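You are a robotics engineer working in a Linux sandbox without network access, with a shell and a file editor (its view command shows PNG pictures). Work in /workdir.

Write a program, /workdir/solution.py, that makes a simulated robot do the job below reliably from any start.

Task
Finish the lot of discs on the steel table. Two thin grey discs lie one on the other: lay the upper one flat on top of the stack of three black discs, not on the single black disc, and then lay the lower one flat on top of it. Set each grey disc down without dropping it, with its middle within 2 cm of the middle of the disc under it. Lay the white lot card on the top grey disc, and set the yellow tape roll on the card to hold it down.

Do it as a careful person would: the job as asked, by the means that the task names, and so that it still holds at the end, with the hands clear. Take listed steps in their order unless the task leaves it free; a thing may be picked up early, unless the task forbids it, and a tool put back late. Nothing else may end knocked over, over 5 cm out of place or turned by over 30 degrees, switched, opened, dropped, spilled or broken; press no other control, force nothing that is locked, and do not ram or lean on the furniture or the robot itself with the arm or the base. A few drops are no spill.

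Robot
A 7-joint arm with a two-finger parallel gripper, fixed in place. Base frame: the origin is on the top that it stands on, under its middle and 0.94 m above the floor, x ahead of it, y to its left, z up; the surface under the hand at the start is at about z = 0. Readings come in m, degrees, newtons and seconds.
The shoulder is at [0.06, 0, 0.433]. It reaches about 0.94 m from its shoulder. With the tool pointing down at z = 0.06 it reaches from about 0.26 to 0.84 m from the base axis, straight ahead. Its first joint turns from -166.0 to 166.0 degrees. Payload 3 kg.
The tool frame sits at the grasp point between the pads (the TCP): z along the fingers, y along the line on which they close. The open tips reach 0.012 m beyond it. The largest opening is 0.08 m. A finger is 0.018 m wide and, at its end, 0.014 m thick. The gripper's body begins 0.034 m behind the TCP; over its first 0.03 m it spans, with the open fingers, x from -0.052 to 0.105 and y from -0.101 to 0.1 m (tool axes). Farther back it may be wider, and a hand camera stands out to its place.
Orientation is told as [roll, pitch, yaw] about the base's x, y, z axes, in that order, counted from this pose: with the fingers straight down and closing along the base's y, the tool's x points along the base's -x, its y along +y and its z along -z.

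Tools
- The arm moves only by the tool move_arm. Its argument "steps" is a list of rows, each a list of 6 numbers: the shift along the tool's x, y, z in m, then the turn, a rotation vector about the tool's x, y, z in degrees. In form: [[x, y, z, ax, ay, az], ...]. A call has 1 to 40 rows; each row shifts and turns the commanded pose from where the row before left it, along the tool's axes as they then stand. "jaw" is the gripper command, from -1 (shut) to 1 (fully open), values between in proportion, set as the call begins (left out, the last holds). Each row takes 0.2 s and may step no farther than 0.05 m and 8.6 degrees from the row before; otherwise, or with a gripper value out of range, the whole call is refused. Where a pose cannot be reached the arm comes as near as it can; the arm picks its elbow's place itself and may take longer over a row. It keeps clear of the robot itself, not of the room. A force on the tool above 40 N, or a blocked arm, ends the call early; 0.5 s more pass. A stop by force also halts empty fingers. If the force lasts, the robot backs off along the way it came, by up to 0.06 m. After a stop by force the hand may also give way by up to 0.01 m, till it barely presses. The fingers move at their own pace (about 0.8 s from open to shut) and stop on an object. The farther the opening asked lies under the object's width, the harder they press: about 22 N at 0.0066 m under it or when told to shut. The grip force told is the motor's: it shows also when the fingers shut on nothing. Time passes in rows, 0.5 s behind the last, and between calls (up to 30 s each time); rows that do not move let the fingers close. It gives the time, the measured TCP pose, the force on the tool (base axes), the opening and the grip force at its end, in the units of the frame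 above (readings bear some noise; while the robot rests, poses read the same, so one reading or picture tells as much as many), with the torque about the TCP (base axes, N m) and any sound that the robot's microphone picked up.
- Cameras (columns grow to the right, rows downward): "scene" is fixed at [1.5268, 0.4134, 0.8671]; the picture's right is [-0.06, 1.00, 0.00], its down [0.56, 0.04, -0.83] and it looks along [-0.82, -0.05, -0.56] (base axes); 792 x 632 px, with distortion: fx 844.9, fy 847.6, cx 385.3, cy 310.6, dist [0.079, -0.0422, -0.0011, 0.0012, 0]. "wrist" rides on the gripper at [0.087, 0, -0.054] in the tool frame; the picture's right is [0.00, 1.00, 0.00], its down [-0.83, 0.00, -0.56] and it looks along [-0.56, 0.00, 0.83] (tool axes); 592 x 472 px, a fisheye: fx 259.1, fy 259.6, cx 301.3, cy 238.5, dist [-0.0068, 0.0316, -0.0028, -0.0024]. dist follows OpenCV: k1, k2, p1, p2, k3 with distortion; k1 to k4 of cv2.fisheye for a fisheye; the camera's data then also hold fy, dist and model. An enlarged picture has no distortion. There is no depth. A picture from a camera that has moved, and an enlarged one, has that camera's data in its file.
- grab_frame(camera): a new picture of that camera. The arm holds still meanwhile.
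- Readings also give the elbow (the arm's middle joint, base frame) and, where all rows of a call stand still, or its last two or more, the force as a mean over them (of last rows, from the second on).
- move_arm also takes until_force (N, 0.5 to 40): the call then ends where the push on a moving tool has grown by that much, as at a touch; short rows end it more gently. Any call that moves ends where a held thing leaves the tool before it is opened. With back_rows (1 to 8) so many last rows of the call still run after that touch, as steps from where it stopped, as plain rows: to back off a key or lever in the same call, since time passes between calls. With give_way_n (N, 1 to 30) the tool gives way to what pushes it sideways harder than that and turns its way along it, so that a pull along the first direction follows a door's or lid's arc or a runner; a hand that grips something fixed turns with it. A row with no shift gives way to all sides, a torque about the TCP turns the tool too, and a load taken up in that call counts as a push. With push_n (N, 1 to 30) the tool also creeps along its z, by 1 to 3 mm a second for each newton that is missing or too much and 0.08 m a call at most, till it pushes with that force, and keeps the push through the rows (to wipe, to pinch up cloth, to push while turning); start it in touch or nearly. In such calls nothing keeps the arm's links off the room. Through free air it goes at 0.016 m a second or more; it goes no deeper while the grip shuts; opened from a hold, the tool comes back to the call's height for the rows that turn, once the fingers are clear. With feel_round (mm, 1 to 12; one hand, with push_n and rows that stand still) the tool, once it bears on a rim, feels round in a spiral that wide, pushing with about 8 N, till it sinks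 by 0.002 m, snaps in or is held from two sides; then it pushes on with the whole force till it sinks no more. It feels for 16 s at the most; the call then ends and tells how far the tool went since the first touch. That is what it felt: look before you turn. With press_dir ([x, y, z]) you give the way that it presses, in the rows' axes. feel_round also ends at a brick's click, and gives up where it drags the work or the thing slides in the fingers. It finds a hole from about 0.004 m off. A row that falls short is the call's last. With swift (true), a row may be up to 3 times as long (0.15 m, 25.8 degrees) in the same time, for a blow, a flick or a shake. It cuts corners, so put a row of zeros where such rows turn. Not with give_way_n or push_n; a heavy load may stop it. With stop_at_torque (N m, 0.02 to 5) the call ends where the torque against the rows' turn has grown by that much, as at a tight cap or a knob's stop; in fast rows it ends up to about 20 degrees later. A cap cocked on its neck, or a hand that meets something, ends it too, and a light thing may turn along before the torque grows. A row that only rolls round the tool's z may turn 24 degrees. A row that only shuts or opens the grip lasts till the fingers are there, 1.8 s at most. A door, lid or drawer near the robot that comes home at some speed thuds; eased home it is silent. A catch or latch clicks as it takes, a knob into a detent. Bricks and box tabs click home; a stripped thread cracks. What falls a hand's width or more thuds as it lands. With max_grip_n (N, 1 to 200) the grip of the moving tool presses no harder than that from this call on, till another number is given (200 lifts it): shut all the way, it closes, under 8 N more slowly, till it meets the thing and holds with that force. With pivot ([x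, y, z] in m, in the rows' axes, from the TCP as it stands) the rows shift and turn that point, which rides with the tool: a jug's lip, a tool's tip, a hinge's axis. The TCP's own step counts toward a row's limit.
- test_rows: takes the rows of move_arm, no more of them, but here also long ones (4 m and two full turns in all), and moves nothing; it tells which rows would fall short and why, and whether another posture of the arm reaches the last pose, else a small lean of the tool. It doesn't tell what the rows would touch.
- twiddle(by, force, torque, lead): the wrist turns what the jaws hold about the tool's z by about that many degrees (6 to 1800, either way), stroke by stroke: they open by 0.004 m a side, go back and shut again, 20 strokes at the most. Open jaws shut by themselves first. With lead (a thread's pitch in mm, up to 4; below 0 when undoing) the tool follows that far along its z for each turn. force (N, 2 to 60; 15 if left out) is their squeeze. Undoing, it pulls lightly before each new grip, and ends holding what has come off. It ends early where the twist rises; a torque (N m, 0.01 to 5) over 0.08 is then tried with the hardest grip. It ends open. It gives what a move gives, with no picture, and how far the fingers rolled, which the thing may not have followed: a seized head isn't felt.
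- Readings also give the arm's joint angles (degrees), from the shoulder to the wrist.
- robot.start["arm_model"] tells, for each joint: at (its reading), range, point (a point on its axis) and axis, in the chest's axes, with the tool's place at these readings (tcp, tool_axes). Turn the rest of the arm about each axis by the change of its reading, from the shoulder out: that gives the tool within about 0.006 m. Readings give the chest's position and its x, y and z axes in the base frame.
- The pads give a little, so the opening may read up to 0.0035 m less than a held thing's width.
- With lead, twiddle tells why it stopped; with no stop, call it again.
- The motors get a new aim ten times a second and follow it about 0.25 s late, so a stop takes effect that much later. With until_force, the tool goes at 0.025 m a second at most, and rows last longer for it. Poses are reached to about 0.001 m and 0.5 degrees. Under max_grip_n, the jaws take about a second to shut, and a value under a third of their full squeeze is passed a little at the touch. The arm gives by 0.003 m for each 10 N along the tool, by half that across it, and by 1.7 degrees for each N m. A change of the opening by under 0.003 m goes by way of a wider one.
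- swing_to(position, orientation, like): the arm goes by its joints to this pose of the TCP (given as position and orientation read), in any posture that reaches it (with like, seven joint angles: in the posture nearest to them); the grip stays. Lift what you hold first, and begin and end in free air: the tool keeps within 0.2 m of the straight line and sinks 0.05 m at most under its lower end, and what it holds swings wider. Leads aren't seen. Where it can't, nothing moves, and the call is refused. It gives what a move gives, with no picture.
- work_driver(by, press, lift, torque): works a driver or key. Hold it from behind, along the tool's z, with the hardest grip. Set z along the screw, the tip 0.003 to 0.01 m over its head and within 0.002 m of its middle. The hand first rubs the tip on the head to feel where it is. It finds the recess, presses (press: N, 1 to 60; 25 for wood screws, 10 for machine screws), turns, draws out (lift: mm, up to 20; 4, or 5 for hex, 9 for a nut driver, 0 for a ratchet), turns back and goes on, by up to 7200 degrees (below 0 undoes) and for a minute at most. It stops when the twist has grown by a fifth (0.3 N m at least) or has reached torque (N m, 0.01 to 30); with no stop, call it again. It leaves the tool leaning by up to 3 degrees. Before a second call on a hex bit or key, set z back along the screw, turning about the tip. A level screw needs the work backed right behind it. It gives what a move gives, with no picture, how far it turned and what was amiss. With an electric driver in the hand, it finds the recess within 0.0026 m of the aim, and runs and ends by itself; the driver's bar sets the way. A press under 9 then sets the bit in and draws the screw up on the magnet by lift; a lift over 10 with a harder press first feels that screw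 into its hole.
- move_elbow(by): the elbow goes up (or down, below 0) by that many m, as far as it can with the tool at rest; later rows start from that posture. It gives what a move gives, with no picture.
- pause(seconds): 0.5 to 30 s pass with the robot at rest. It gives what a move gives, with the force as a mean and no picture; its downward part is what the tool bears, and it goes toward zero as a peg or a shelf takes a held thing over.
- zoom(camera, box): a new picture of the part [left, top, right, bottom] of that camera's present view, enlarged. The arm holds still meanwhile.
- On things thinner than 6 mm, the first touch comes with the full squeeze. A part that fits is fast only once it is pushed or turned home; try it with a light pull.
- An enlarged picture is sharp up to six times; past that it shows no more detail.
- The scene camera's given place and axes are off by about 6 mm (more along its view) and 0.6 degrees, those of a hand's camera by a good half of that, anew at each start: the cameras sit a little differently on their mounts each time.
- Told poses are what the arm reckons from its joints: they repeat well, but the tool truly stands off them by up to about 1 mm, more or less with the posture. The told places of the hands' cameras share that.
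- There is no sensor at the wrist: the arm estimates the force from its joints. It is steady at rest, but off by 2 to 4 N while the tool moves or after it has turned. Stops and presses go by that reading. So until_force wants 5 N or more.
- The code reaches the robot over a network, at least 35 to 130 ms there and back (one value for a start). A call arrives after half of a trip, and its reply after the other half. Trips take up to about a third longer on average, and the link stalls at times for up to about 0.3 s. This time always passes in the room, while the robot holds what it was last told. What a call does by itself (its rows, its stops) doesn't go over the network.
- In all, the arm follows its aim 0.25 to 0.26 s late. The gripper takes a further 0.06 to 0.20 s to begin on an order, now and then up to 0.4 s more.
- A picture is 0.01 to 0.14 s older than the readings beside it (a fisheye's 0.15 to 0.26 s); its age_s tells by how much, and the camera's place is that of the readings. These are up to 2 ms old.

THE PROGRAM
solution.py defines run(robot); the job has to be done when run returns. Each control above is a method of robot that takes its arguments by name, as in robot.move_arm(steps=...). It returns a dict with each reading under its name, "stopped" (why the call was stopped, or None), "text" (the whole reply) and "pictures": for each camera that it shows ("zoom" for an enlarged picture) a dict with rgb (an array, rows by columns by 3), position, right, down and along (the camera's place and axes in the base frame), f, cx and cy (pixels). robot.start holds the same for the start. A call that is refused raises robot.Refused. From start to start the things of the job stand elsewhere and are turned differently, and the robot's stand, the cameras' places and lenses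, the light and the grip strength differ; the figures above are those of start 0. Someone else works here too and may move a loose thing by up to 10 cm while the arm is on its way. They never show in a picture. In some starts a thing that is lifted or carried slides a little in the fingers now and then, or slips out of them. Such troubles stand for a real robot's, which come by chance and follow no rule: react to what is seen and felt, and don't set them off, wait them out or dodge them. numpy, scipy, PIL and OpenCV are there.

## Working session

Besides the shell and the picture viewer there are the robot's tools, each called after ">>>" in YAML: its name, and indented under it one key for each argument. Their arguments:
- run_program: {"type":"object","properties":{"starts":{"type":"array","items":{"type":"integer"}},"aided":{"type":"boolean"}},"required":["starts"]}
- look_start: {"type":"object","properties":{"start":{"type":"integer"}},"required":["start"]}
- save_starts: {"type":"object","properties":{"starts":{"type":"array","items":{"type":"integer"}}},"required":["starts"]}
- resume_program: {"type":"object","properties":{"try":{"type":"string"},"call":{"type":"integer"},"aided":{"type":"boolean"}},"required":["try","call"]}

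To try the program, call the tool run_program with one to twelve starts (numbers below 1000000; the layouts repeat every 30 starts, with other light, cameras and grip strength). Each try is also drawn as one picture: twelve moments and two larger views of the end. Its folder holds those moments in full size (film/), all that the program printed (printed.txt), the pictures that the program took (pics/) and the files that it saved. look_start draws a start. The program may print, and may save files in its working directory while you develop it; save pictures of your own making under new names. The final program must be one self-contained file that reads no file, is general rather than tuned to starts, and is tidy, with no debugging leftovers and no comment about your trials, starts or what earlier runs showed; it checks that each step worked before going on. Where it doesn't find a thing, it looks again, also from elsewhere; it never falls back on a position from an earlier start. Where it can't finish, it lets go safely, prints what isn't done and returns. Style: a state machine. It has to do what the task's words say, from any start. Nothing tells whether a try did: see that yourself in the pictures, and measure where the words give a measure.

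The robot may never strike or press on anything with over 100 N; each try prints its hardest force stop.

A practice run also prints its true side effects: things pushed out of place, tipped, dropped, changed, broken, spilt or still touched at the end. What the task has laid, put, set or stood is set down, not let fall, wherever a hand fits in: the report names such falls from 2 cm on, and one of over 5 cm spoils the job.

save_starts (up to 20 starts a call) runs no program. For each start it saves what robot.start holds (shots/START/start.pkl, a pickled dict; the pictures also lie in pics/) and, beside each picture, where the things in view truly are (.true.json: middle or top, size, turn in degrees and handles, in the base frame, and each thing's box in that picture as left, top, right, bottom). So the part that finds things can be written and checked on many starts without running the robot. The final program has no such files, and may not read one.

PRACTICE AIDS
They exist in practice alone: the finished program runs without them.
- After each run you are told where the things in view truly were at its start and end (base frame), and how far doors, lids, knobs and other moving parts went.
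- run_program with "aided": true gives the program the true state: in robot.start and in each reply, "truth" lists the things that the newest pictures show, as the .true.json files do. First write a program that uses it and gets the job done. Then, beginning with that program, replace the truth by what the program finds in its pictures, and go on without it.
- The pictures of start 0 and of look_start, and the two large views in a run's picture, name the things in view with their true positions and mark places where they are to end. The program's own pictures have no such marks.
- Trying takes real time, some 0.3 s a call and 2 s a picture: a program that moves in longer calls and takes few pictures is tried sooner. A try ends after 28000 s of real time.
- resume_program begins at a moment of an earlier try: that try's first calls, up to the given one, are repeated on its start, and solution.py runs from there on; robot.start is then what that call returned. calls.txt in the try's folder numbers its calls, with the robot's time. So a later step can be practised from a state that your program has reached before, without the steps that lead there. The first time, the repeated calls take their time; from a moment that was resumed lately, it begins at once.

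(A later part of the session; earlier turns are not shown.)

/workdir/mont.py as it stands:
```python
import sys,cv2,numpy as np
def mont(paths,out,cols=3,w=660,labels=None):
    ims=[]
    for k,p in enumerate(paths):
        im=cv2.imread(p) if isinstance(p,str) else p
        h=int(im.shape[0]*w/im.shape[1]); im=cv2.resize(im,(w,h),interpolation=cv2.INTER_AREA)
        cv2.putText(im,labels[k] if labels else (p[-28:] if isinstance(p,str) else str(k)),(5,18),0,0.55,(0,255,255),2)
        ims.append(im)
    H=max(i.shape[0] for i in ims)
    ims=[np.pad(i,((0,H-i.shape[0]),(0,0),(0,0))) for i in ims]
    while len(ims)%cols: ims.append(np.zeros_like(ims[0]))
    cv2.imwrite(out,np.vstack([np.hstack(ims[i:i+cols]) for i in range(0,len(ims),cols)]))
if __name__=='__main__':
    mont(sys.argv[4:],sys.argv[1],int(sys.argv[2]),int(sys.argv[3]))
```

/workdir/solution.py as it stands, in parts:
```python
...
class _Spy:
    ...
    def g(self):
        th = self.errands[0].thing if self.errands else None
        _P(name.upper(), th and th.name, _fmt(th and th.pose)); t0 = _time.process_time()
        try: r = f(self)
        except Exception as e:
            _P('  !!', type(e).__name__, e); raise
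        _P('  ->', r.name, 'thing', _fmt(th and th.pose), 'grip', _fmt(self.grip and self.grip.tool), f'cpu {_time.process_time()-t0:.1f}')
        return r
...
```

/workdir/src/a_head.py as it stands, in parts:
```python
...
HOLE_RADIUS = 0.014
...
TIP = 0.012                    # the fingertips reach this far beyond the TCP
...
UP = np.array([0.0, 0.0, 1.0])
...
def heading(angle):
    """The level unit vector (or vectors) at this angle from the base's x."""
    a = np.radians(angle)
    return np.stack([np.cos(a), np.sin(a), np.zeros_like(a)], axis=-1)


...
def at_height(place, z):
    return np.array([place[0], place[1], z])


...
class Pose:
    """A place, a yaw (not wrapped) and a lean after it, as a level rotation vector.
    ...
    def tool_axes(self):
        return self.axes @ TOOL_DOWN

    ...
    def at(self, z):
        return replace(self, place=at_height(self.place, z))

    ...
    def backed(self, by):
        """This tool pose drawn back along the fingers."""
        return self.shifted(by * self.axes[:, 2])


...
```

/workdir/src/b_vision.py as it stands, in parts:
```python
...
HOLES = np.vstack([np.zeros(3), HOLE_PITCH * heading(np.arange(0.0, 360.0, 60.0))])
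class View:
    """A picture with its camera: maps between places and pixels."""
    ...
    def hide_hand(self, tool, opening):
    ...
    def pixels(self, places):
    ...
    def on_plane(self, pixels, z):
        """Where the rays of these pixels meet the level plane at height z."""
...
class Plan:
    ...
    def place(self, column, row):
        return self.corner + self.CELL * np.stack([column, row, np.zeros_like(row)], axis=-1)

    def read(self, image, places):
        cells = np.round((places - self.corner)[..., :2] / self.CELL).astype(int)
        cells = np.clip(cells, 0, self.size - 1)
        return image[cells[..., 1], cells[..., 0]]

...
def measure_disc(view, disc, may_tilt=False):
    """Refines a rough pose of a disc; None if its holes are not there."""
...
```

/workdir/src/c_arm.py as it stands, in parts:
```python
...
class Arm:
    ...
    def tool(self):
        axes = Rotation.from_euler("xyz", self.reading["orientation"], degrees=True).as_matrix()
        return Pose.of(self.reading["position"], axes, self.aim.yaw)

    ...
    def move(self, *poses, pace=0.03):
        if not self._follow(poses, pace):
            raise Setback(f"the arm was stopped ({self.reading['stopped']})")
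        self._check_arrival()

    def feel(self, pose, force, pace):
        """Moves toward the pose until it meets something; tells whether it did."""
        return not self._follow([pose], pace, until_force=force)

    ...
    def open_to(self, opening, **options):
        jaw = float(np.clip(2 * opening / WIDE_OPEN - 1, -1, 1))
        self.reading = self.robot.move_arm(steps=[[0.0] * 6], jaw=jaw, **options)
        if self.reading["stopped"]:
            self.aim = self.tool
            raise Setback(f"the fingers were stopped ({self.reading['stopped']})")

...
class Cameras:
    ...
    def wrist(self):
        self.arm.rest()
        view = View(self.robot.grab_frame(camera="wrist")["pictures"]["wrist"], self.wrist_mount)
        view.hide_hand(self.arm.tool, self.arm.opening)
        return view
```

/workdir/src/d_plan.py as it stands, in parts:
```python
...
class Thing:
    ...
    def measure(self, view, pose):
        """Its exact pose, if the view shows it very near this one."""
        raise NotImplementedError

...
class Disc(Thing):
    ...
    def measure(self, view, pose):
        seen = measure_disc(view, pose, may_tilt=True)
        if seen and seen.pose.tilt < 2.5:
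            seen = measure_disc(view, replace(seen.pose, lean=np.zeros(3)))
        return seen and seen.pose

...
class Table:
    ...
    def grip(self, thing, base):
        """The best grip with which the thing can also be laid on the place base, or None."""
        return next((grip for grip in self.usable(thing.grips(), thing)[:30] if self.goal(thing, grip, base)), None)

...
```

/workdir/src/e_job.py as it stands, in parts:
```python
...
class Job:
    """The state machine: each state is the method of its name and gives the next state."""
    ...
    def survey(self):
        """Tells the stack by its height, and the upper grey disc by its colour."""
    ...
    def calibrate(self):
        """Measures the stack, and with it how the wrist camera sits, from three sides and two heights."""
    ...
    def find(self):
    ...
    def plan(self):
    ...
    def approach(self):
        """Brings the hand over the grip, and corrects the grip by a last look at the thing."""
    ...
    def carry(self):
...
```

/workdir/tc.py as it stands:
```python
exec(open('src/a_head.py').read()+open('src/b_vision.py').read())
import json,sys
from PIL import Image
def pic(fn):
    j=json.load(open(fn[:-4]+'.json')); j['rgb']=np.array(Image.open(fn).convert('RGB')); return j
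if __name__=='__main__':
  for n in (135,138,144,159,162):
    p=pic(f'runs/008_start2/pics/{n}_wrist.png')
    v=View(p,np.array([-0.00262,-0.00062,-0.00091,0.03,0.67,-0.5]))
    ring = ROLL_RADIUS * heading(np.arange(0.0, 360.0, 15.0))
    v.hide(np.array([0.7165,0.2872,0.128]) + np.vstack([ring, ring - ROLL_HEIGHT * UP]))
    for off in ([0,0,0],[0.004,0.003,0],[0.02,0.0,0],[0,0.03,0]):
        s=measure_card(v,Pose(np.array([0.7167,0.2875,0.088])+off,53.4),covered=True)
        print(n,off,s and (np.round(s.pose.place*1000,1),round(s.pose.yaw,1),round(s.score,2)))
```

```bash
cd /workdir && cat > sh.sh <<'EOF'
#!/bin/bash
# usage: sh.sh dir pattern before after
grep -n -B${3:-6} -A${4:-4} -E "$2" $1/log.txt | sed 's/the commanded pose now lies on the row.s line, as far along as the tool got//' | cut -c1-330
EOF
chmod +x sh.sh; ./sh.sh runs/011_start12 '!!|40 N|above' 12 14; echo; ./sh.sh runs/011_start28 '!!|40 N|above' 8 5; grep -h -i "stopped" runs/011_start28/log.txt | grep -v touch | cut -c1-400
```

```text
25-   25 pic wrist [('thin g', [0.325, 0.354, 0.02], -135.0, 0), ('black ', [0.781, 0.357, 0.05], -125.0, 0), ('thin g', [0.361, 0.304, 0.007], -135.0, 0), ('index ', [0.6, 0.66, 0.001], 117.0, 0), ('tape r', [0.53, 0.564, 0.02], 48.0, 0)]
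26-  -> PLAN thing [326.3, 354.4, 25.6] y44.9 t0.0 grip None cpu 0.2
27-PLAN the upper grey disc [326.3, 354.4, 25.6] y44.9 t0.0
28-  -> TAKE thing [326.3, 354.4, 25.6] y44.9 t0.0 grip [360.1, 345.3, 24.6] y74.9 t0.0 cpu 0.0
29-TAKE the upper grey disc [326.3, 354.4, 25.6] y44.9 t0.0
30-   26 swing_to n0 {} t 34.7 [0.4003, 0.3484, 0.1997] [-0.1, -0.1, 74.9] F [-2.2, -1.8, 1.8] op 0.0801 g 0.1 q3 1.1 q4 140.1  
31-   27 move_arm n1 {'jaw': 0.4} t 35.9 [0.4003, 0.3483, 0.1996] [-0.1, -0.1, 74.9] F [-2.0, -1.3, 2.1] op 0.056 g 0.1 q3 1.0 q4 140.1  
32-   28 move_arm n9 {} t 38.3 [0.3597, 0.345, 0.0748] [-0.2, -0.1, 74.9] F [-1.3, -1.8, 1.9] op 0.056 g 0.1 q3 0.7 q4 140.2  
33-   30 pic wrist [('thin g', [0.325, 0.354, 0.02], -135.0, 0), ('black ', [0.781, 0.357, 0.05], -125.0, 0), ('thin g', [0.361, 0.304, 0.007], -135.0, 0), ('index ', [0.6, 0.66, 0.001], 117.0, 0), ('tape r', [0.53, 0.564, 0.02], 48.0, 0)]
34-   31 move_arm n1 {} t 40.4 [0.3595, 0.3461, 0.067] [-0.1, -0.1, 74.9] F [-0.6, -1.1, 2.6] op 0.056 g 0.0 q3 0.6 q4 139.5  
35-   32 move_arm n13 {'until_force': 6.0} t 43.4 [0.3605, 0.3461, 0.0384] [-0.1, -0.1, 74.9] F [0.0, -1.2, 1.2] op 0.056 g 0.0 q3 0.3 q4 137.0 stopped in row 12: touch;  
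36-   33 move_arm n19 {'until_force': 6.0} t 44.7 [0.3606, 0.346, 0.0384] [-0.1, -0.1, 74.9] F [-0.4, 0.8, -0.3] op 0.056 g 0.0 q3 0.3 q4 137.0 stopped in row 3: touch;  
37:  !! Setback the fingers met something above the upper grey disc
38-RECOVER the upper grey disc [326.3, 354.6, 25.9] y45.1 t0.0
39-   34 move_arm n1 {'jaw': 0.4} t 45.5 [0.3606, 0.3461, 0.0384] [-0.1, -0.1, 74.9] F [-0.7, 0.8, 0.1] op 0.056 g 0.0 q3 0.3 q4 137.0  
40-   35 move_arm n5 {} t 47.0 [0.36, 0.3454, 0.0632] [-0.2, -0.2, 74.9] F [-1.9, 1.8, -2.0] op 0.056 g 0.1 q3 0.6 q4 139.2  
41-   36 move_arm n5 {} t 48.6 [0.3599, 0.3452, 0.1996] [-0.2, -0.2, 74.8] F [-1.9, 0.7, -1.4] op 0.056 g 0.1 q3 4.2 q4 145.8  
42-  -> FIND thing [326.3, 354.6, 25.9] y45.1 t0.0 grip None cpu 0.0
43-FIND the upper grey disc [326.3, 354.6, 25.9] y45.1 t0.0
44-   37 swing_to n0 {} t 52.0 [0.4065, 0.357, 0.1994] [0.0, -0.1, -178.4] F [-3.0, 0.2, -0.2] op 0.056 g 0.0 q3 2.3 q4 137.8  
45-   39 pic wrist [('thin g', [0.325, 0.354, 0.02], -135.0, 0), ('black ', [0.781, 0.357, 0.05], -125.0, 0), ('thin g', [0.361, 0.304, 0.007], -135.0, 0), ('index ', [0.6, 0.66, 0.001], 117.0, 0), ('tape r', [0.53, 0.564, 0.02], 48.0, 0)]
46-  -> PLAN thing [326.3, 354.7, 25.3] y164.8 t0.0 grip None cpu 0.2
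47-PLAN the upper grey disc [326.3, 354.7, 25.3] y164.8 t0.0
48-  -> TAKE thing [326.3, 354.7, 25.3] y164.8 t0.0 grip [360.0, 345.5, 24.3] y74.8 t0.0 cpu 0.0
49-TAKE the upper grey disc [326.3, 354.7, 25.3] y164.8 t0.0
50-   40 swing_to n0 {} t 56.6 [0.3996, 0.348, 0.1997] [-0.1, -0.1, 74.8] F [-1.0, 0.9, -1.5] op 0.056 g 0.0 q3 1.5 q4 140.2  
51-   41 move_arm n1 {'jaw': 0.4} t 57.4 [0.3997, 0.3479, 0.1999] [-0.1, -0.2, 74.9] F [-1.4, 1.6, -1.5] op 0.056 g 0.1 q3 1.5 q4 140.2  
52-   42 move_arm n9 {} t 59.8 [0.3604, 0.3458, 0.0743] [-0.1, -0.1, 74.9] F [-2.0, 0.4, -2.0] op 0.056 g 0.1 q3 0.8 q4 140.0  
53-   44 pic wrist [('thin g', [0.325, 0.354, 0.02], -135.0, 0), ('black ', [0.781, 0.357, 0.05], -125.0, 0), ('thin g', [0.361, 0.304, 0.007], -135.0, 0), ('index ', [0.6, 0.66, 0.001], 117.0, 0), ('tape r', [0.53, 0.564, 0.02], 48.0, 0)]
54-   45 move_arm n1 {} t 61.9 [0.3598, 0.3455, 0.0667] [-0.1, -0.1, 74.9] F [-0.5, 0.5, -1.3] op 0.056 g 0.1 q3 0.7 q4 139.5  
55-   46 move_arm n13 {'until_force': 6.0} t 65.1 [0.3594, 0.3453, 0.0299] [-0.1, -0.1, 74.9] F [0.1, 0.4, -0.3] op 0.056 g 0.0 q3 0.2 q4 136.5  
56:   47 move_arm n11 {'until_force': 6.0} t 67.2 [0.3601, 0.3459, 0.0256] [-0.1, -0.1, 74.9] F [0.3, 2.0, -1.1] op 0.056 g 0.1 q3 0.2 q4 135.9 stopped in row 8: the force on the tool passed its limit at 40 N (the readings are from after the stop); the commanded pose is now the measured one 
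57-   48 move_arm n1 {} t 68.0 [0.3598, 0.3455, 0.0263] [-0.1, -0.1, 74.9] F [0.8, 1.1, -1.1] op 0.056 g 0.0 q3 0.2 q4 136.0  
58-   49 move_arm n1 {'jaw': -1.0} t 73.5 [0.3583, 0.3449, 0.0262] [-0.2, 0.1, 75.1] F [-3.4, -2.4, -0.8] op 0.0465 g 6.5 q3 0.0 q4 136.2  
59-   50 move_arm n1 {'jaw': -1.0} t 74.9 [0.3585, 0.345, 0.0261] [-0.1, 0.2, 75.1] F [-4.3, -2.7, -1.1] op 0.0465 g 22.1 q3 0.1 q4 136.1  
60-  -> CARRY thing [325.9, 354.6, 25.8] y165.1 t0.0 grip [359.8, 345.5, 24.8] y75.1 t0.0 cpu 0.1
61-CARRY the upper grey disc [325.9, 354.6, 25.8] y165.1 t0.0
62-   51 move_arm n12 {} t 77.8 [0.3601, 0.3448, 0.0956] [-0.8, -0.2, 75.2] F [-0.5, -0.9, -17.9] op 0.0465 g 22.0 q3 0.3 q4 141.9  
63-   52 move_arm n31 {} t 84.8 [0.749, 0.3411, 0.0951] [-1.2, 0.0, -64.0] F [4.2, 2.8, -19.7] op 0.0465 g 22.0 q3 -23.1 q4 54.6  
64-  -> SET_DOWN thing [325.9, 354.6, 25.8] y165.1 t0.0 grip [359.8, 345.5, 24.8] y75.1 t0.0 cpu 0.0
65-SET_DOWN the upper grey disc [325.9, 354.6, 25.8] y165.1 t0.0
66-   53 move_arm n7 {'until_force': 15.2} t 86.7 [0.7497, 0.3418, 0.0787] [-0.2, 0.0, -64.0] F [2.5, 1.0, -14.8] op 0.0465 g 22.3 q3 -22.6 q4 53.8  
67-   54 move_arm n18 {'until_force': 15.2} t 90.1 [0.7514, 0.3423, 0.0743] [-0.1, -0.1, -63.8] F [-2.2, -3.1, -2.8] op 0.0462 g 22.0 q3 -22.4 q4 52.4 stopped in row 14: touch;  
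68-   55 move_arm n9 {'until_force': 15.2} t 92.8 [0.7513, 0.3423, 0.0742] [0.1, -0.1, -63.8] F [1.2, 1.5, 1.0] op 0.0462 g 22.1 q3 -22.3 q4 52.8 stopped in row 9: touch;  
69-   56 move_arm n1 {'jaw': 0.4} t 93.8 [0.7503, 0.3421, 0.0742] [0.1, -0.1, -63.8] F [1.2, 1.1, -0.3] op 0.0563 g 0.1 q3 -22.3 q4 53.5  
70-   57 move_arm n5 {} t 95.4 [0.7507, 0.3422, 0.099] [0.1, -0.1, -63.8] F [-0.4, 0.7, 1.7] op 0.0563 g 0.1 q3 -22.6 q4 56.5  

62-  -> TAKE thing [326.8, 268.8, 11.4] y165.8 t0.0 grip [351.2, 293.9, 10.4] y135.8 t0.0 cpu 0.0
63-TAKE the lower grey disc [326.8, 268.8, 11.4] y165.8 t0.0
64-   51 swing_to n0 {} t 85.0 [0.3905, 0.3017, 0.1999] [-0.1, 0.0, 135.9] F [2.7, -1.9, -0.6] op 0.0564 g 0.1 q3 0.9 q4 147.5  
65-   52 move_arm n1 {'jaw': 0.4} t 85.8 [0.3905, 0.3017, 0.1998] [-0.1, 0.0, 135.8] F [2.6, -1.8, -0.6] op 0.0564 g 0.0 q3 0.8 q4 147.5  
66-   53 move_arm n9 {} t 88.2 [0.3515, 0.2938, 0.0605] [-0.1, 0.0, 135.8] F [4.8, -3.1, 0.8] op 0.0564 g 0.1 q3 0.0 q4 146.5  
67-   55 pic wrist [('thin g', [0.747, 0.322, 0.067], 175.0, 0), ('black ', [0.746, 0.322, 0.05], -125.0, 0), ('thin g', [0.325, 0.269, 0.007], -135.0, 0), ('index ', [0.449, 0.562, 0.001], -143.0, 0), ('tape r', [0.649, 0.554, 0.02], 130.0, 0)]
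68-   56 move_arm n1 {} t 90.1 [0.3512, 0.2939, 0.0534] [-0.1, 0.0, 135.8] F [3.5, -2.3, 0.1] op 0.0564 g 0.0 q3 -0.1 q4 145.9  
69-   57 move_arm n13 {'until_force': 6.0} t 93.3 [0.3514, 0.2941, 0.0166] [-0.1, 0.0, 135.8] F [0.5, 1.5, -0.5] op 0.0564 g 0.0 q3 -0.6 q4 142.3  
70:   58 move_arm n10 {'until_force': 6.0} t 95.0 [0.3509, 0.2938, 0.0123] [0.0, 0.0, 135.8] F [-0.5, 0.5, -0.6] op 0.0564 g 0.0 q3 -0.6 q4 142.0 stopped in row 6: the force on the tool passed its limit at 40 N (the readings are from after the stop); the commanded pose is now the measured one 
71-   59 move_arm n7 {'until_force': 6.0} t 96.3 [0.3511, 0.2941, 0.0123] [0.0, 0.0, 135.8] F [0.3, -1.0, 0.9] op 0.0564 g 0.1 q3 -0.6 q4 141.9 stopped in row 4: touch;  
72-   60 move_arm n1 {} t 97.1 [0.351, 0.2943, 0.0136] [-0.1, 0.0, 135.8] F [0.2, -0.5, 0.4] op 0.0564 g 0.0 q3 -0.6 q4 142.0  
73-   61 move_arm n1 {'jaw': -1.0} t 102.6 [0.3491, 0.293, 0.0129] [0.2, 0.1, 135.7] F [-5.5, -3.3, 3.7] op 0.0465 g 7.2 q3 -0.7 q4 142.2  
74-   62 move_arm n1 {'jaw': -1.0} t 103.9 [0.3491, 0.293, 0.0129] [0.2, 0.0, 135.7] F [-5.6, -3.5, 4.1] op 0.0464 g 26.1 q3 -0.6 q4 142.2  
75-  -> CARRY thing [326.7, 268.6, 11.7] y165.7 t0.0 grip [351.2, 293.7, 10.7] y135.7 t0.0 cpu 0.1
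   58 move_arm n10 {'until_force': 6.0} t 95.0 [0.3509, 0.2938, 0.0123] [0.0, 0.0, 135.8] F [-0.5, 0.5, -0.6] op 0.0564 g 0.0 q3 -0.6 q4 142.0 stopped in row 6: the force on the tool passed its limit at 40 N (the readings are from after the stop); the commanded pose is now the measured one 
```

```bash
cd /workdir && cat > src/z_probe.py <<'EOF'

def run(robot):
    j=Job(robot); out=open('log.txt','w'); P=lambda *x: print(*x,file=out,flush=True)
    j.survey(); j.calibrate(); j.find(); j.plan(); j.approach()
    a=j.arm; th=j.thing; g=j.grip.tool
    def look():
        a.move(g.backed(0.05),pace=0.02); v=j.cameras.wrist(); p=th.measure(v,th.pose); P('look',np.round(p.place*1000,2),round(p.yaw,2)); return p
    u=(g.place-th.pose.place)*[1,1,0]; u/=np.linalg.norm(u); w=np.cross(UP,u)
    P('grip',g.place,g.yaw,'u',u,'tool y',g.tool_axes[:,1])
    def probe(ai,bo,c,pose):
        t=replace(g,place=at_height(pose.place+u*(ai+bo)/2000+w*c/1000,0.026+TIP+0.003))
        a.move(t.backed(0.004),pace=0.01); a.open_to((bo-ai)/1000)
        a.move(t,pace=0.002)
        met=a.feel(t.backed(-0.0135),5,pace=0.0015)
        d=(a.tool.place-pose.place)*1000; op=a.opening*1000
        P(f'ask a{ai} b{bo} c{c} got a {d@u-op/2:.1f} b {d@u+op/2:.1f} c {d@w:.1f} depth {26+12-a.tool.place[2]*1000:.1f}', 'MET' if met else '', a.reading['contact_force'], (a.reading['stopped'] or '')[:70])
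        a.move(a.aim.at(0.026+TIP+0.005),pace=0.005)
    pose=look()
    for ai in (7,6,5,4,3,2,8,9,10,11): probe(ai,63,0,pose)
    pose=look()
    for bo in (62,61,60,59,58,57,56,55,64,65,66,67,68,69): probe(7,bo,0,pose)
    pose=look()
    for c in (1,2,3,4,-1,-2,-3,-4): probe(7,63,c,pose)
    pose=look()
EOF
cat src/a_head.py src/b_vision.py src/c_arm.py src/d_plan.py src/e_job.py src/z_probe.py > solution.py
```

```text
(no output)
```

>>> run_program:
  starts: [28,12]
  aided: true

```text
start 28: the program ran to its end; ended at 241 s after 203 calls; force stops 2, the hardest at 40 N; side effects: none; picture: runs/012_start28/film.png
truly, at the start (base frame, m): thin grey disc middle [0.29, 0.318, 0.02], turned -135.0 degrees; black disc middle [0.746, 0.322, 0.05], turned -125.0 degrees; thin grey disc middle [0.325, 0.269, 0.007], turned -135.0 degrees; index card middle [0.449, 0.562, 0.001], turned -143.0 degrees; tape roll middle [0.649, 0.554, 0.02], turned 130.0 degrees; marker quill middle [0.527, -0.039, 0.223], slid to -0.0 (shut 0.0, open 0.055); air valve middle [0.75, 0.042, 0.023], turned -115.0 degrees; marker head middle [0.437, -0.129, 0.304], turned to 0.0 degrees (shut -100.0, open 100.0); black disc middle [0.746, 0.319, 0.03], turned -125.0 degrees; black disc middle [0.744, 0.324, 0.01], turned -127.0 degrees; black disc middle [1.004, 0.071, 0.01], turned -105.0 degrees
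truly, at the end (base frame, m): thin grey disc middle [0.29, 0.319, 0.02], turned -135.0 degrees; black disc middle [0.746, 0.322, 0.05], turned -125.0 degrees; thin grey disc middle [0.325, 0.269, 0.007], turned -135.0 degrees; index card middle [0.449, 0.562, 0.001], turned -143.0 degrees; tape roll middle [0.649, 0.554, 0.02], turned 130.0 degrees; black disc middle [0.744, 0.324, 0.01], turned -127.0 degrees; black disc middle [0.746, 0.319, 0.03], turned -125.0 degrees; marker quill middle [0.527, -0.039, 0.223], slid to -0.0 (shut 0.0, open 0.055)
truly, parts that move: marker quill slides from 0 (shut) to 55 (open) mm: -0 at the start, -0 to -0 on the way, -0 at the end; marker head turns from -100 (shut) to 100 (open) degrees: 0 at the start, 0 to 0 on the way, 0 at the end

start 12: the program ran to its end; ended at 243 s after 203 calls; force stops 1, the hardest at 40 N; side effects: none; picture: runs/012_start12/film.png
truly, at the start (base frame, m): thin grey disc middle [0.325, 0.354, 0.02], turned -135.0 degrees; black disc middle [0.781, 0.357, 0.05], turned -125.0 degrees; thin grey disc middle [0.361, 0.304, 0.007], turned -135.0 degrees; index card middle [0.6, 0.66, 0.001], turned 117.0 degrees; tape roll middle [0.53, 0.564, 0.02], turned 48.0 degrees; marker quill middle [0.562, -0.003, 0.223], slid to -0.0 (shut 0.0, open 0.055); black disc middle [0.782, 0.355, 0.03], turned -125.0 degrees; black disc middle [0.779, 0.359, 0.01], turned -127.0 degrees
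truly, at the end (base frame, m): thin grey disc middle [0.325, 0.354, 0.02], turned -135.0 degrees; black disc middle [0.781, 0.357, 0.05], turned -125.0 degrees; thin grey disc middle [0.361, 0.304, 0.007], turned -135.0 degrees; index card middle [0.6, 0.66, 0.001], turned 117.0 degrees; tape roll middle [0.53, 0.564, 0.02], turned 48.0 degrees; black disc middle [0.779, 0.359, 0.01], turned -127.0 degrees; black disc middle [0.782, 0.355, 0.03], turned -125.0 degrees; marker quill middle [0.562, -0.003, 0.223], slid to -0.0 (shut 0.0, open 0.055)
truly, parts that move: marker quill slides from 0 (shut) to 55 (open) mm: -0 at the start, -0 to -0 on the way, -0 at the end; marker head turns from -100 (shut) to 100 (open) degrees: 0 at the start, 0 to 0 on the way, 0 at the end
```

```bash
cd /workdir && cat runs/012_start28/log.txt runs/012_start12/log.txt
```

```text
grip [0.3249367  0.31011096 0.0252832 ] 75.63378984222831 u [ 0.96872966 -0.24811863 -0.        ] tool y [-0.96872966  0.24811863  0.        ]
look [291.06 318.29  26.33] 45.59
ask a7 b63 c0 got a 6.5 b 62.5 c 0.3 depth 11.1  [0.8, -0.2, -0.1] 
ask a6 b63 c0 got a 5.9 b 62.9 c 0.0 depth 10.6  [-1.7, -0.3, 0.5] 
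ask a5 b63 c0 got a 4.7 b 62.5 c -0.1 depth 10.5  [-1.1, 1.7, 0.4] 
ask a4 b63 c0 got a 4.1 b 62.8 c 0.1 depth 10.4  [0.2, -1.3, 0.6] 
ask a3 b63 c0 got a 2.9 b 62.6 c -0.3 depth 0.2 MET [-0.7, 0.0, -0.7] stopped in row 4: the force on the tool changed by as much as was aske
ask a2 b63 c0 got a 2.2 b 63.0 c -0.2 depth -0.8 MET [0.4, -1.8, 0.5] stopped in row 4: the force on the tool changed by as much as was aske
ask a8 b63 c0 got a 7.9 b 62.6 c 0.5 depth 10.5  [-1.3, 0.3, 0.4] 
ask a9 b63 c0 got a 8.5 b 63.2 c 0.7 depth 10.4  [-0.3, 0.3, -1.1] 
ask a10 b63 c0 got a 9.7 b 62.5 c 0.1 depth -0.5 MET [0.7, 0.7, -0.5] stopped in row 4: the force on the tool changed by as much as was aske
ask a11 b63 c0 got a 10.9 b 63.7 c -0.1 depth -0.3 MET [-0.3, 1.2, -0.1] stopped in row 5: the force on the tool changed by as much as was aske
look [291.23 319.03  26.04] 45.59
ask a7 b62 c0 got a 6.8 b 61.5 c 0.7 depth 10.5  [1.3, -1.6, -0.6] 
ask a7 b61 c0 got a 6.9 b 61.6 c 0.9 depth 10.7  [-0.8, 0.8, 1.6] 
ask a7 b60 c0 got a 7.2 b 59.8 c 0.7 depth 10.8  [-0.2, -1.3, -1.3] 
ask a7 b59 c0 got a 6.9 b 59.5 c 0.6 depth 10.4  [-1.1, 1.7, 2.4] 
ask a7 b58 c0 got a 7.3 b 57.8 c 0.6 depth 10.3  [2.9, -2.5, 2.1] 
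ask a7 b57 c0 got a 7.2 b 57.7 c 0.8 depth 10.3  [1.3, -1.3, -2.1] 
ask a7 b56 c0 got a 6.8 b 56.4 c 0.6 depth 10.1  [1.4, -0.1, 1.6] 
ask a7 b55 c0 got a 7.2 b 55.3 c 0.5 depth -0.5 MET [-0.4, 1.2, 0.9] stopped in row 4: the force on the tool passed its limit at 40 N (the 
ask a7 b64 c0 got a 6.8 b 63.8 c 0.6 depth 10.0  [0.1, 3.2, 1.3] 
ask a7 b65 c0 got a 7.3 b 65.3 c 0.3 depth 10.4  [0.0, -0.7, -1.2] 
ask a7 b66 c0 got a 7.1 b 65.8 c 0.5 depth 10.0  [1.5, 0.7, -1.5] 
ask a7 b67 c0 got a 6.8 b 66.7 c -0.2 depth 10.6  [-1.2, -0.4, -0.7] 
ask a7 b68 c0 got a 7.2 b 67.6 c 0.3 depth 10.2  [-1.0, -1.4, -0.5] 
ask a7 b69 c0 got a 6.7 b 68.6 c 0.0 depth -0.6 MET [0.2, 0.0, -0.1] stopped in row 4: the force on the tool changed by as much as was aske
look [291.08 318.85  26.  ] 45.56
ask a7 b63 c1 got a 7.4 b 63.4 c 1.0 depth 10.8  [-1.5, 0.9, 2.7] 
ask a7 b63 c2 got a 7.2 b 63.4 c 2.6 depth -0.3 MET [-0.8, 1.0, 0.2] stopped in row 4: the force on the tool changed by as much as was aske
ask a7 b63 c3 got a 6.9 b 62.9 c 2.6 depth -0.3 MET [0.4, 1.3, 0.3] stopped in row 4: the force on the tool changed by as much as was aske
ask a7 b63 c4 got a 6.9 b 62.9 c 4.2 depth -0.3 MET [0.5, -1.6, 0.9] stopped in row 4: the force on the tool changed by as much as was aske
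ask a7 b63 c-1 got a 7.5 b 63.5 c -1.1 depth 10.2  [2.1, 0.4, 0.8] 
ask a7 b63 c-2 got a 7.2 b 63.2 c -2.5 depth -0.6 MET [0.4, 0.1, 1.7] stopped in row 4: the force on the tool passed its limit at 40 N (the 
ask a7 b63 c-3 got a 6.9 b 62.9 c -2.8 depth -0.4 MET [-0.1, -0.2, -1.4] stopped in row 4: the force on the tool changed by as much as was aske
ask a7 b63 c-4 got a 7.4 b 63.4 c -4.0 depth -0.3 MET [-0.8, -0.2, 0.0] stopped in row 4: the force on the tool changed by as much as was aske
look [291.39 318.83  26.1 ] 45.62
grip [0.3601276  0.34559284 0.02489384] 75.53825686300839 u [ 0.96831461 -0.24973351 -0.        ] tool y [-0.96831461  0.24973351  0.        ]
look [325.95 354.39  25.73] 45.45
ask a7 b63 c0 got a 7.0 b 63.0 c -0.3 depth 11.0  [1.1, 0.2, -1.3] 
ask a6 b63 c0 got a 6.1 b 63.1 c 0.1 depth 10.6  [0.3, 0.5, -0.4] 
ask a5 b63 c0 got a 5.2 b 63.3 c -0.3 depth 10.6  [0.6, 0.8, 0.0] 
ask a4 b63 c0 got a 4.1 b 63.3 c -0.4 depth -0.4 MET [1.5, -0.7, 0.2] stopped in row 4: the force on the tool changed by as much as was aske
ask a3 b63 c0 got a 2.8 b 62.6 c 0.5 depth -0.4 MET [-0.7, 0.0, 0.3] stopped in row 4: the force on the tool changed by as much as was aske
ask a2 b63 c0 got a 1.6 b 62.5 c 0.2 depth -0.6 MET [0.7, 0.1, -0.1] stopped in row 3: the force on the tool changed by as much as was aske
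ask a8 b63 c0 got a 8.5 b 63.8 c -0.1 depth 10.4  [-0.9, 1.4, -1.1] 
ask a9 b63 c0 got a 10.2 b 64.4 c -0.5 depth -0.3 MET [-0.1, -0.6, -0.4] stopped in row 4: the force on the tool changed by as much as was aske
ask a10 b63 c0 got a 8.9 b 62.5 c -0.1 depth -0.2 MET [0.2, 0.1, 0.9] stopped in row 4: the force on the tool changed by as much as was aske
ask a11 b63 c0 got a 10.8 b 63.3 c 0.3 depth -0.2 MET [-0.9, 0.0, 0.6] stopped in row 5: the force on the tool changed by as much as was aske
look [326.28 354.26  25.71] 45.48
ask a7 b62 c0 got a 6.8 b 62.1 c -0.2 depth 10.5  [-0.1, 1.2, -2.1] 
ask a7 b61 c0 got a 6.8 b 61.0 c -0.3 depth 10.7  [-0.3, -1.0, 1.6] 
ask a7 b60 c0 got a 7.2 b 60.4 c -0.1 depth 10.1  [-2.0, 0.4, -1.8] 
ask a7 b59 c0 got a 7.1 b 58.9 c -0.6 depth 10.2  [0.4, 2.7, -0.8] 
ask a7 b58 c0 got a 6.3 b 58.1 c -0.5 depth 10.1  [0.3, -2.6, 1.0] 
ask a7 b57 c0 got a 7.2 b 56.9 c 0.3 depth 9.9  [1.6, -2.5, 2.3] 
ask a7 b56 c0 got a 6.7 b 56.4 c -0.1 depth -0.4 MET [-0.4, -0.1, -0.3] stopped in row 4: the force on the tool changed by as much as was aske
ask a7 b55 c0 got a 7.7 b 55.6 c 0.0 depth -0.3 MET [-1.0, -0.2, -0.4] stopped in row 3: the force on the tool changed by as much as was aske
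ask a7 b64 c0 got a 6.5 b 63.5 c 0.2 depth 10.6  [-0.7, -0.2, -1.3] 
ask a7 b65 c0 got a 6.1 b 64.2 c -0.2 depth 10.1  [0.0, 1.4, -1.2] 
ask a7 b66 c0 got a 6.6 b 64.7 c -0.4 depth 9.6  [-0.4, -0.9, -1.0] 
ask a7 b67 c0 got a 6.4 b 66.6 c 0.3 depth 9.8  [-2.7, -0.6, 0.1] 
ask a7 b68 c0 got a 6.7 b 66.9 c -0.3 depth 10.1  [0.3, -0.3, 1.8] 
ask a7 b69 c0 got a 6.3 b 68.2 c 0.3 depth -0.1 MET [0.7, 0.1, 0.3] stopped in row 4: the force on the tool changed by as much as was aske
look [326.29 354.3   25.73] 45.49
ask a7 b63 c1 got a 7.5 b 63.5 c 0.2 depth 10.4  [-0.4, 1.2, 0.0] 
ask a7 b63 c2 got a 7.0 b 63.0 c 2.1 depth -0.2 MET [-0.5, 0.8, 0.1] stopped in row 4: the force on the tool passed its limit at 40 N (the 
ask a7 b63 c3 got a 7.7 b 63.7 c 2.6 depth -0.5 MET [-0.1, 0.0, -1.3] stopped in row 4: the force on the tool changed by as much as was aske
ask a7 b63 c4 got a 7.0 b 63.0 c 4.5 depth -0.3 MET [-1.0, 0.1, -1.3] stopped in row 4: the force on the tool changed by as much as was aske
ask a7 b63 c-1 got a 6.6 b 62.6 c -1.0 depth 10.3  [-1.5, 0.9, 0.9] 
ask a7 b63 c-2 got a 6.4 b 62.4 c -2.5 depth 10.4  [-1.5, -0.2, -1.1] 
ask a7 b63 c-3 got a 6.5 b 62.5 c -3.4 depth -0.2 MET [-0.7, 1.0, 0.2] stopped in row 4: the force on the tool changed by as much as was aske
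ask a7 b63 c-4 got a 7.2 b 63.2 c -3.7 depth -0.3 MET [-1.8, 0.9, -1.0] stopped in row 4: the force on the tool changed by as much as was aske
look [326.36 354.65  26.07] 45.48
```

```bash
cd /workdir && cat > tl.py <<'EOF'
# last-look bias for discs: free z against fixed z
from tc import *
import glob,re,os
for d in sorted(glob.glob('runs/011_*')+glob.glob('runs/008_*')):
    L=open(d+'/log.txt').read().split('\n')
    m=[l for l in L if l.startswith('  mount')][-1]
    a=re.findall(r'\[([^\]]*)\]',m); mount=np.r_[np.array(a[0].split(),float)/1000,np.array(a[1].split(),float)]
    pics=sorted(glob.glob(d+'/pics/*_*.png'))[2:]
    k=-1; state=''; last=None
    for l in L:
        if l and l[0]!=' ': state=l
        if 'move_arm' in l or 'swing_to' in l: last=l
        if ' pic ' in l:
            k+=1
            if state.startswith('TAKE') and 'disc' in state:
                T=eval(l[l.index('['):]); T=[t for t in T if t[0]=='thin g' and t[1][2]<0.03]
                t=max(T,key=lambda t:t[1][2]); z=0.026 if t[1][2]>0.015 else 0.013
                pos,ori=[eval(x) for x in re.findall(r'\[[^\]]*\]',last)[:2]]
                tool=Pose(np.array(pos),ori[2]); v=View(pic(pics[k]),mount); v.hide_hand(tool,0.056)
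                s=measure_disc(v,Pose(at_height(t[1],z),t[2]))
                if not s: print(d,'none'); continue
                f=least_squares(lambda x:(v.pixels(Pose(np.array([x[0],x[1],z]),x[2]).carry(HOLES[s.holes]))-s.pixels).ravel(),[*s.pose.place[:2],s.pose.yaw],x_scale='jac',loss='soft_l1')
                u=(tool.place-s.pose.place)*[1,1,0]; u/=np.linalg.norm(u); w=tool.tool_axes[:,0]
                mid=v.on_plane(s.pixels[s.holes==0],z)
                E=lambda p:f'({(at_height(p,0)-at_height(t[1],0))@u*1000:5.1f},{(at_height(p,0)-at_height(t[1],0))@w*1000:5.1f})'
                print(d[5:],state[9:14],'n',len(s.holes),'dz %5.1f'%((s.pose.place[2]-z)*1000),'free',E(s.pose.place),'fixed',E(f.x),'mid',E(mid[0]) if len(mid) else None,'yaw',round(tool.yaw))
EOF
python3 tl.py
```

```text
008_start0 upper n 6 dz   0.1 free (  0.4, -1.6) fixed (  0.4, -1.7) mid (  0.6, -1.5) yaw 74
008_start0 upper n 6 dz  -0.0 free (  0.4, -1.1) fixed (  0.4, -1.1) mid (  0.5, -1.1) yaw 73
008_start0 upper n 6 dz  -0.1 free (  0.4, -1.1) fixed (  0.4, -1.1) mid (  0.6, -1.0) yaw 73
runs/008_start0 none
008_start0 lower n 6 dz   0.5 free ( -0.5,  0.5) fixed ( -0.6,  0.2) mid ( -0.7, -0.2) yaw 74
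008_start2 upper n 6 dz  -0.1 free (  1.4, -0.5) fixed (  1.5, -0.5) mid (  1.6, -0.5) yaw 76
008_start2 lower n 6 dz  -0.9 free (  1.3,  0.5) fixed (  1.4,  0.9) mid (  1.6,  1.7) yaw 136
008_start28 upper n 6 dz  -0.1 free (  0.7, -0.6) fixed (  0.7, -0.5) mid (  1.0, -0.5) yaw 76
011_start1 upper n 6 dz   0.1 free (  0.7, -0.5) fixed (  0.6, -0.6) mid (  0.7, -0.6) yaw 30
011_start1 lower n 6 dz  -0.3 free ( -0.4, -0.3) fixed ( -0.4, -0.1) mid ( -0.6,  0.3) yaw 30
011_start11 upper n 6 dz  -0.1 free ( -0.1, -1.4) fixed ( -0.1, -1.4) mid ( -0.1, -1.3) yaw 75
011_start11 lower n 6 dz  -0.1 free ( -0.5, -1.5) fixed ( -0.5, -1.4) mid ( -0.6, -1.5) yaw 76
011_start12 upper n 6 dz  -0.1 free (  1.1, -0.9) fixed (  1.1, -0.9) mid (  1.0, -0.8) yaw 75
011_start12 upper n 6 dz  -0.2 free (  0.8, -0.8) fixed (  0.8, -0.7) mid (  0.8, -0.6) yaw 75
011_start12 lower n 6 dz  -0.5 free (  0.9, -0.4) fixed (  1.0, -0.2) mid (  1.4,  0.5) yaw 135
011_start28 upper n 6 dz   0.0 free (  0.9, -0.5) fixed (  0.9, -0.5) mid (  0.9, -0.7) yaw 76
011_start28 lower n 6 dz  -1.3 free (  0.9,  1.5) fixed (  1.1,  2.1) mid (  1.5,  2.5) yaw 136
011_start7 upper n 6 dz   0.1 free (  0.3, -0.2) fixed (  0.3, -0.2) mid (  0.3,  0.5) yaw 75
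011_start7 lower n 6 dz  -0.6 free ( -0.8,  0.1) fixed ( -0.7,  0.4) mid ( -0.8,  0.6) yaw 75
011_start9 upper n 6 dz  -0.3 free (  0.2, -0.4) fixed (  0.2, -0.3) mid (  0.0, -0.5) yaw 76
011_start9 lower n 6 dz  -1.9 free (  0.6, -0.4) fixed (  0.8,  0.4) mid (  1.2,  1.2) yaw 135
```

```bash
cd /workdir && cat >> tl.py <<'EOF'
                if state[9:14]=='lower':
                    K=3; im=cv2.resize(np.uint8(v.rgb),None,fx=K,fy=K,interpolation=cv2.INTER_CUBIC)
                    for c in s.pose.carry(HOLES):
                        for p in v.pixels(c+HOLE_RADIUS*heading(np.arange(0,360,15.))): cv2.circle(im,tuple(np.int32((p+0.5)*K)),1,(255,0,0),-1)
                    c=np.int32(v.pixels(s.pose.place)*K); im=np.pad(im,((400,400),(400,400),(0,0)))[c[1]+0:c[1]+800,c[0]-100:c[0]+900]
                    Image.fromarray(im).save(f'v/low_{d[5:]}.png')
EOF
python3 tl.py >/dev/null; python3 mont.py v/m.png 2 900 v/low_011_start28.png v/low_011_start9.png v/low_011_start7.png v/low_011_start12.png
```

```text
(no output)
```

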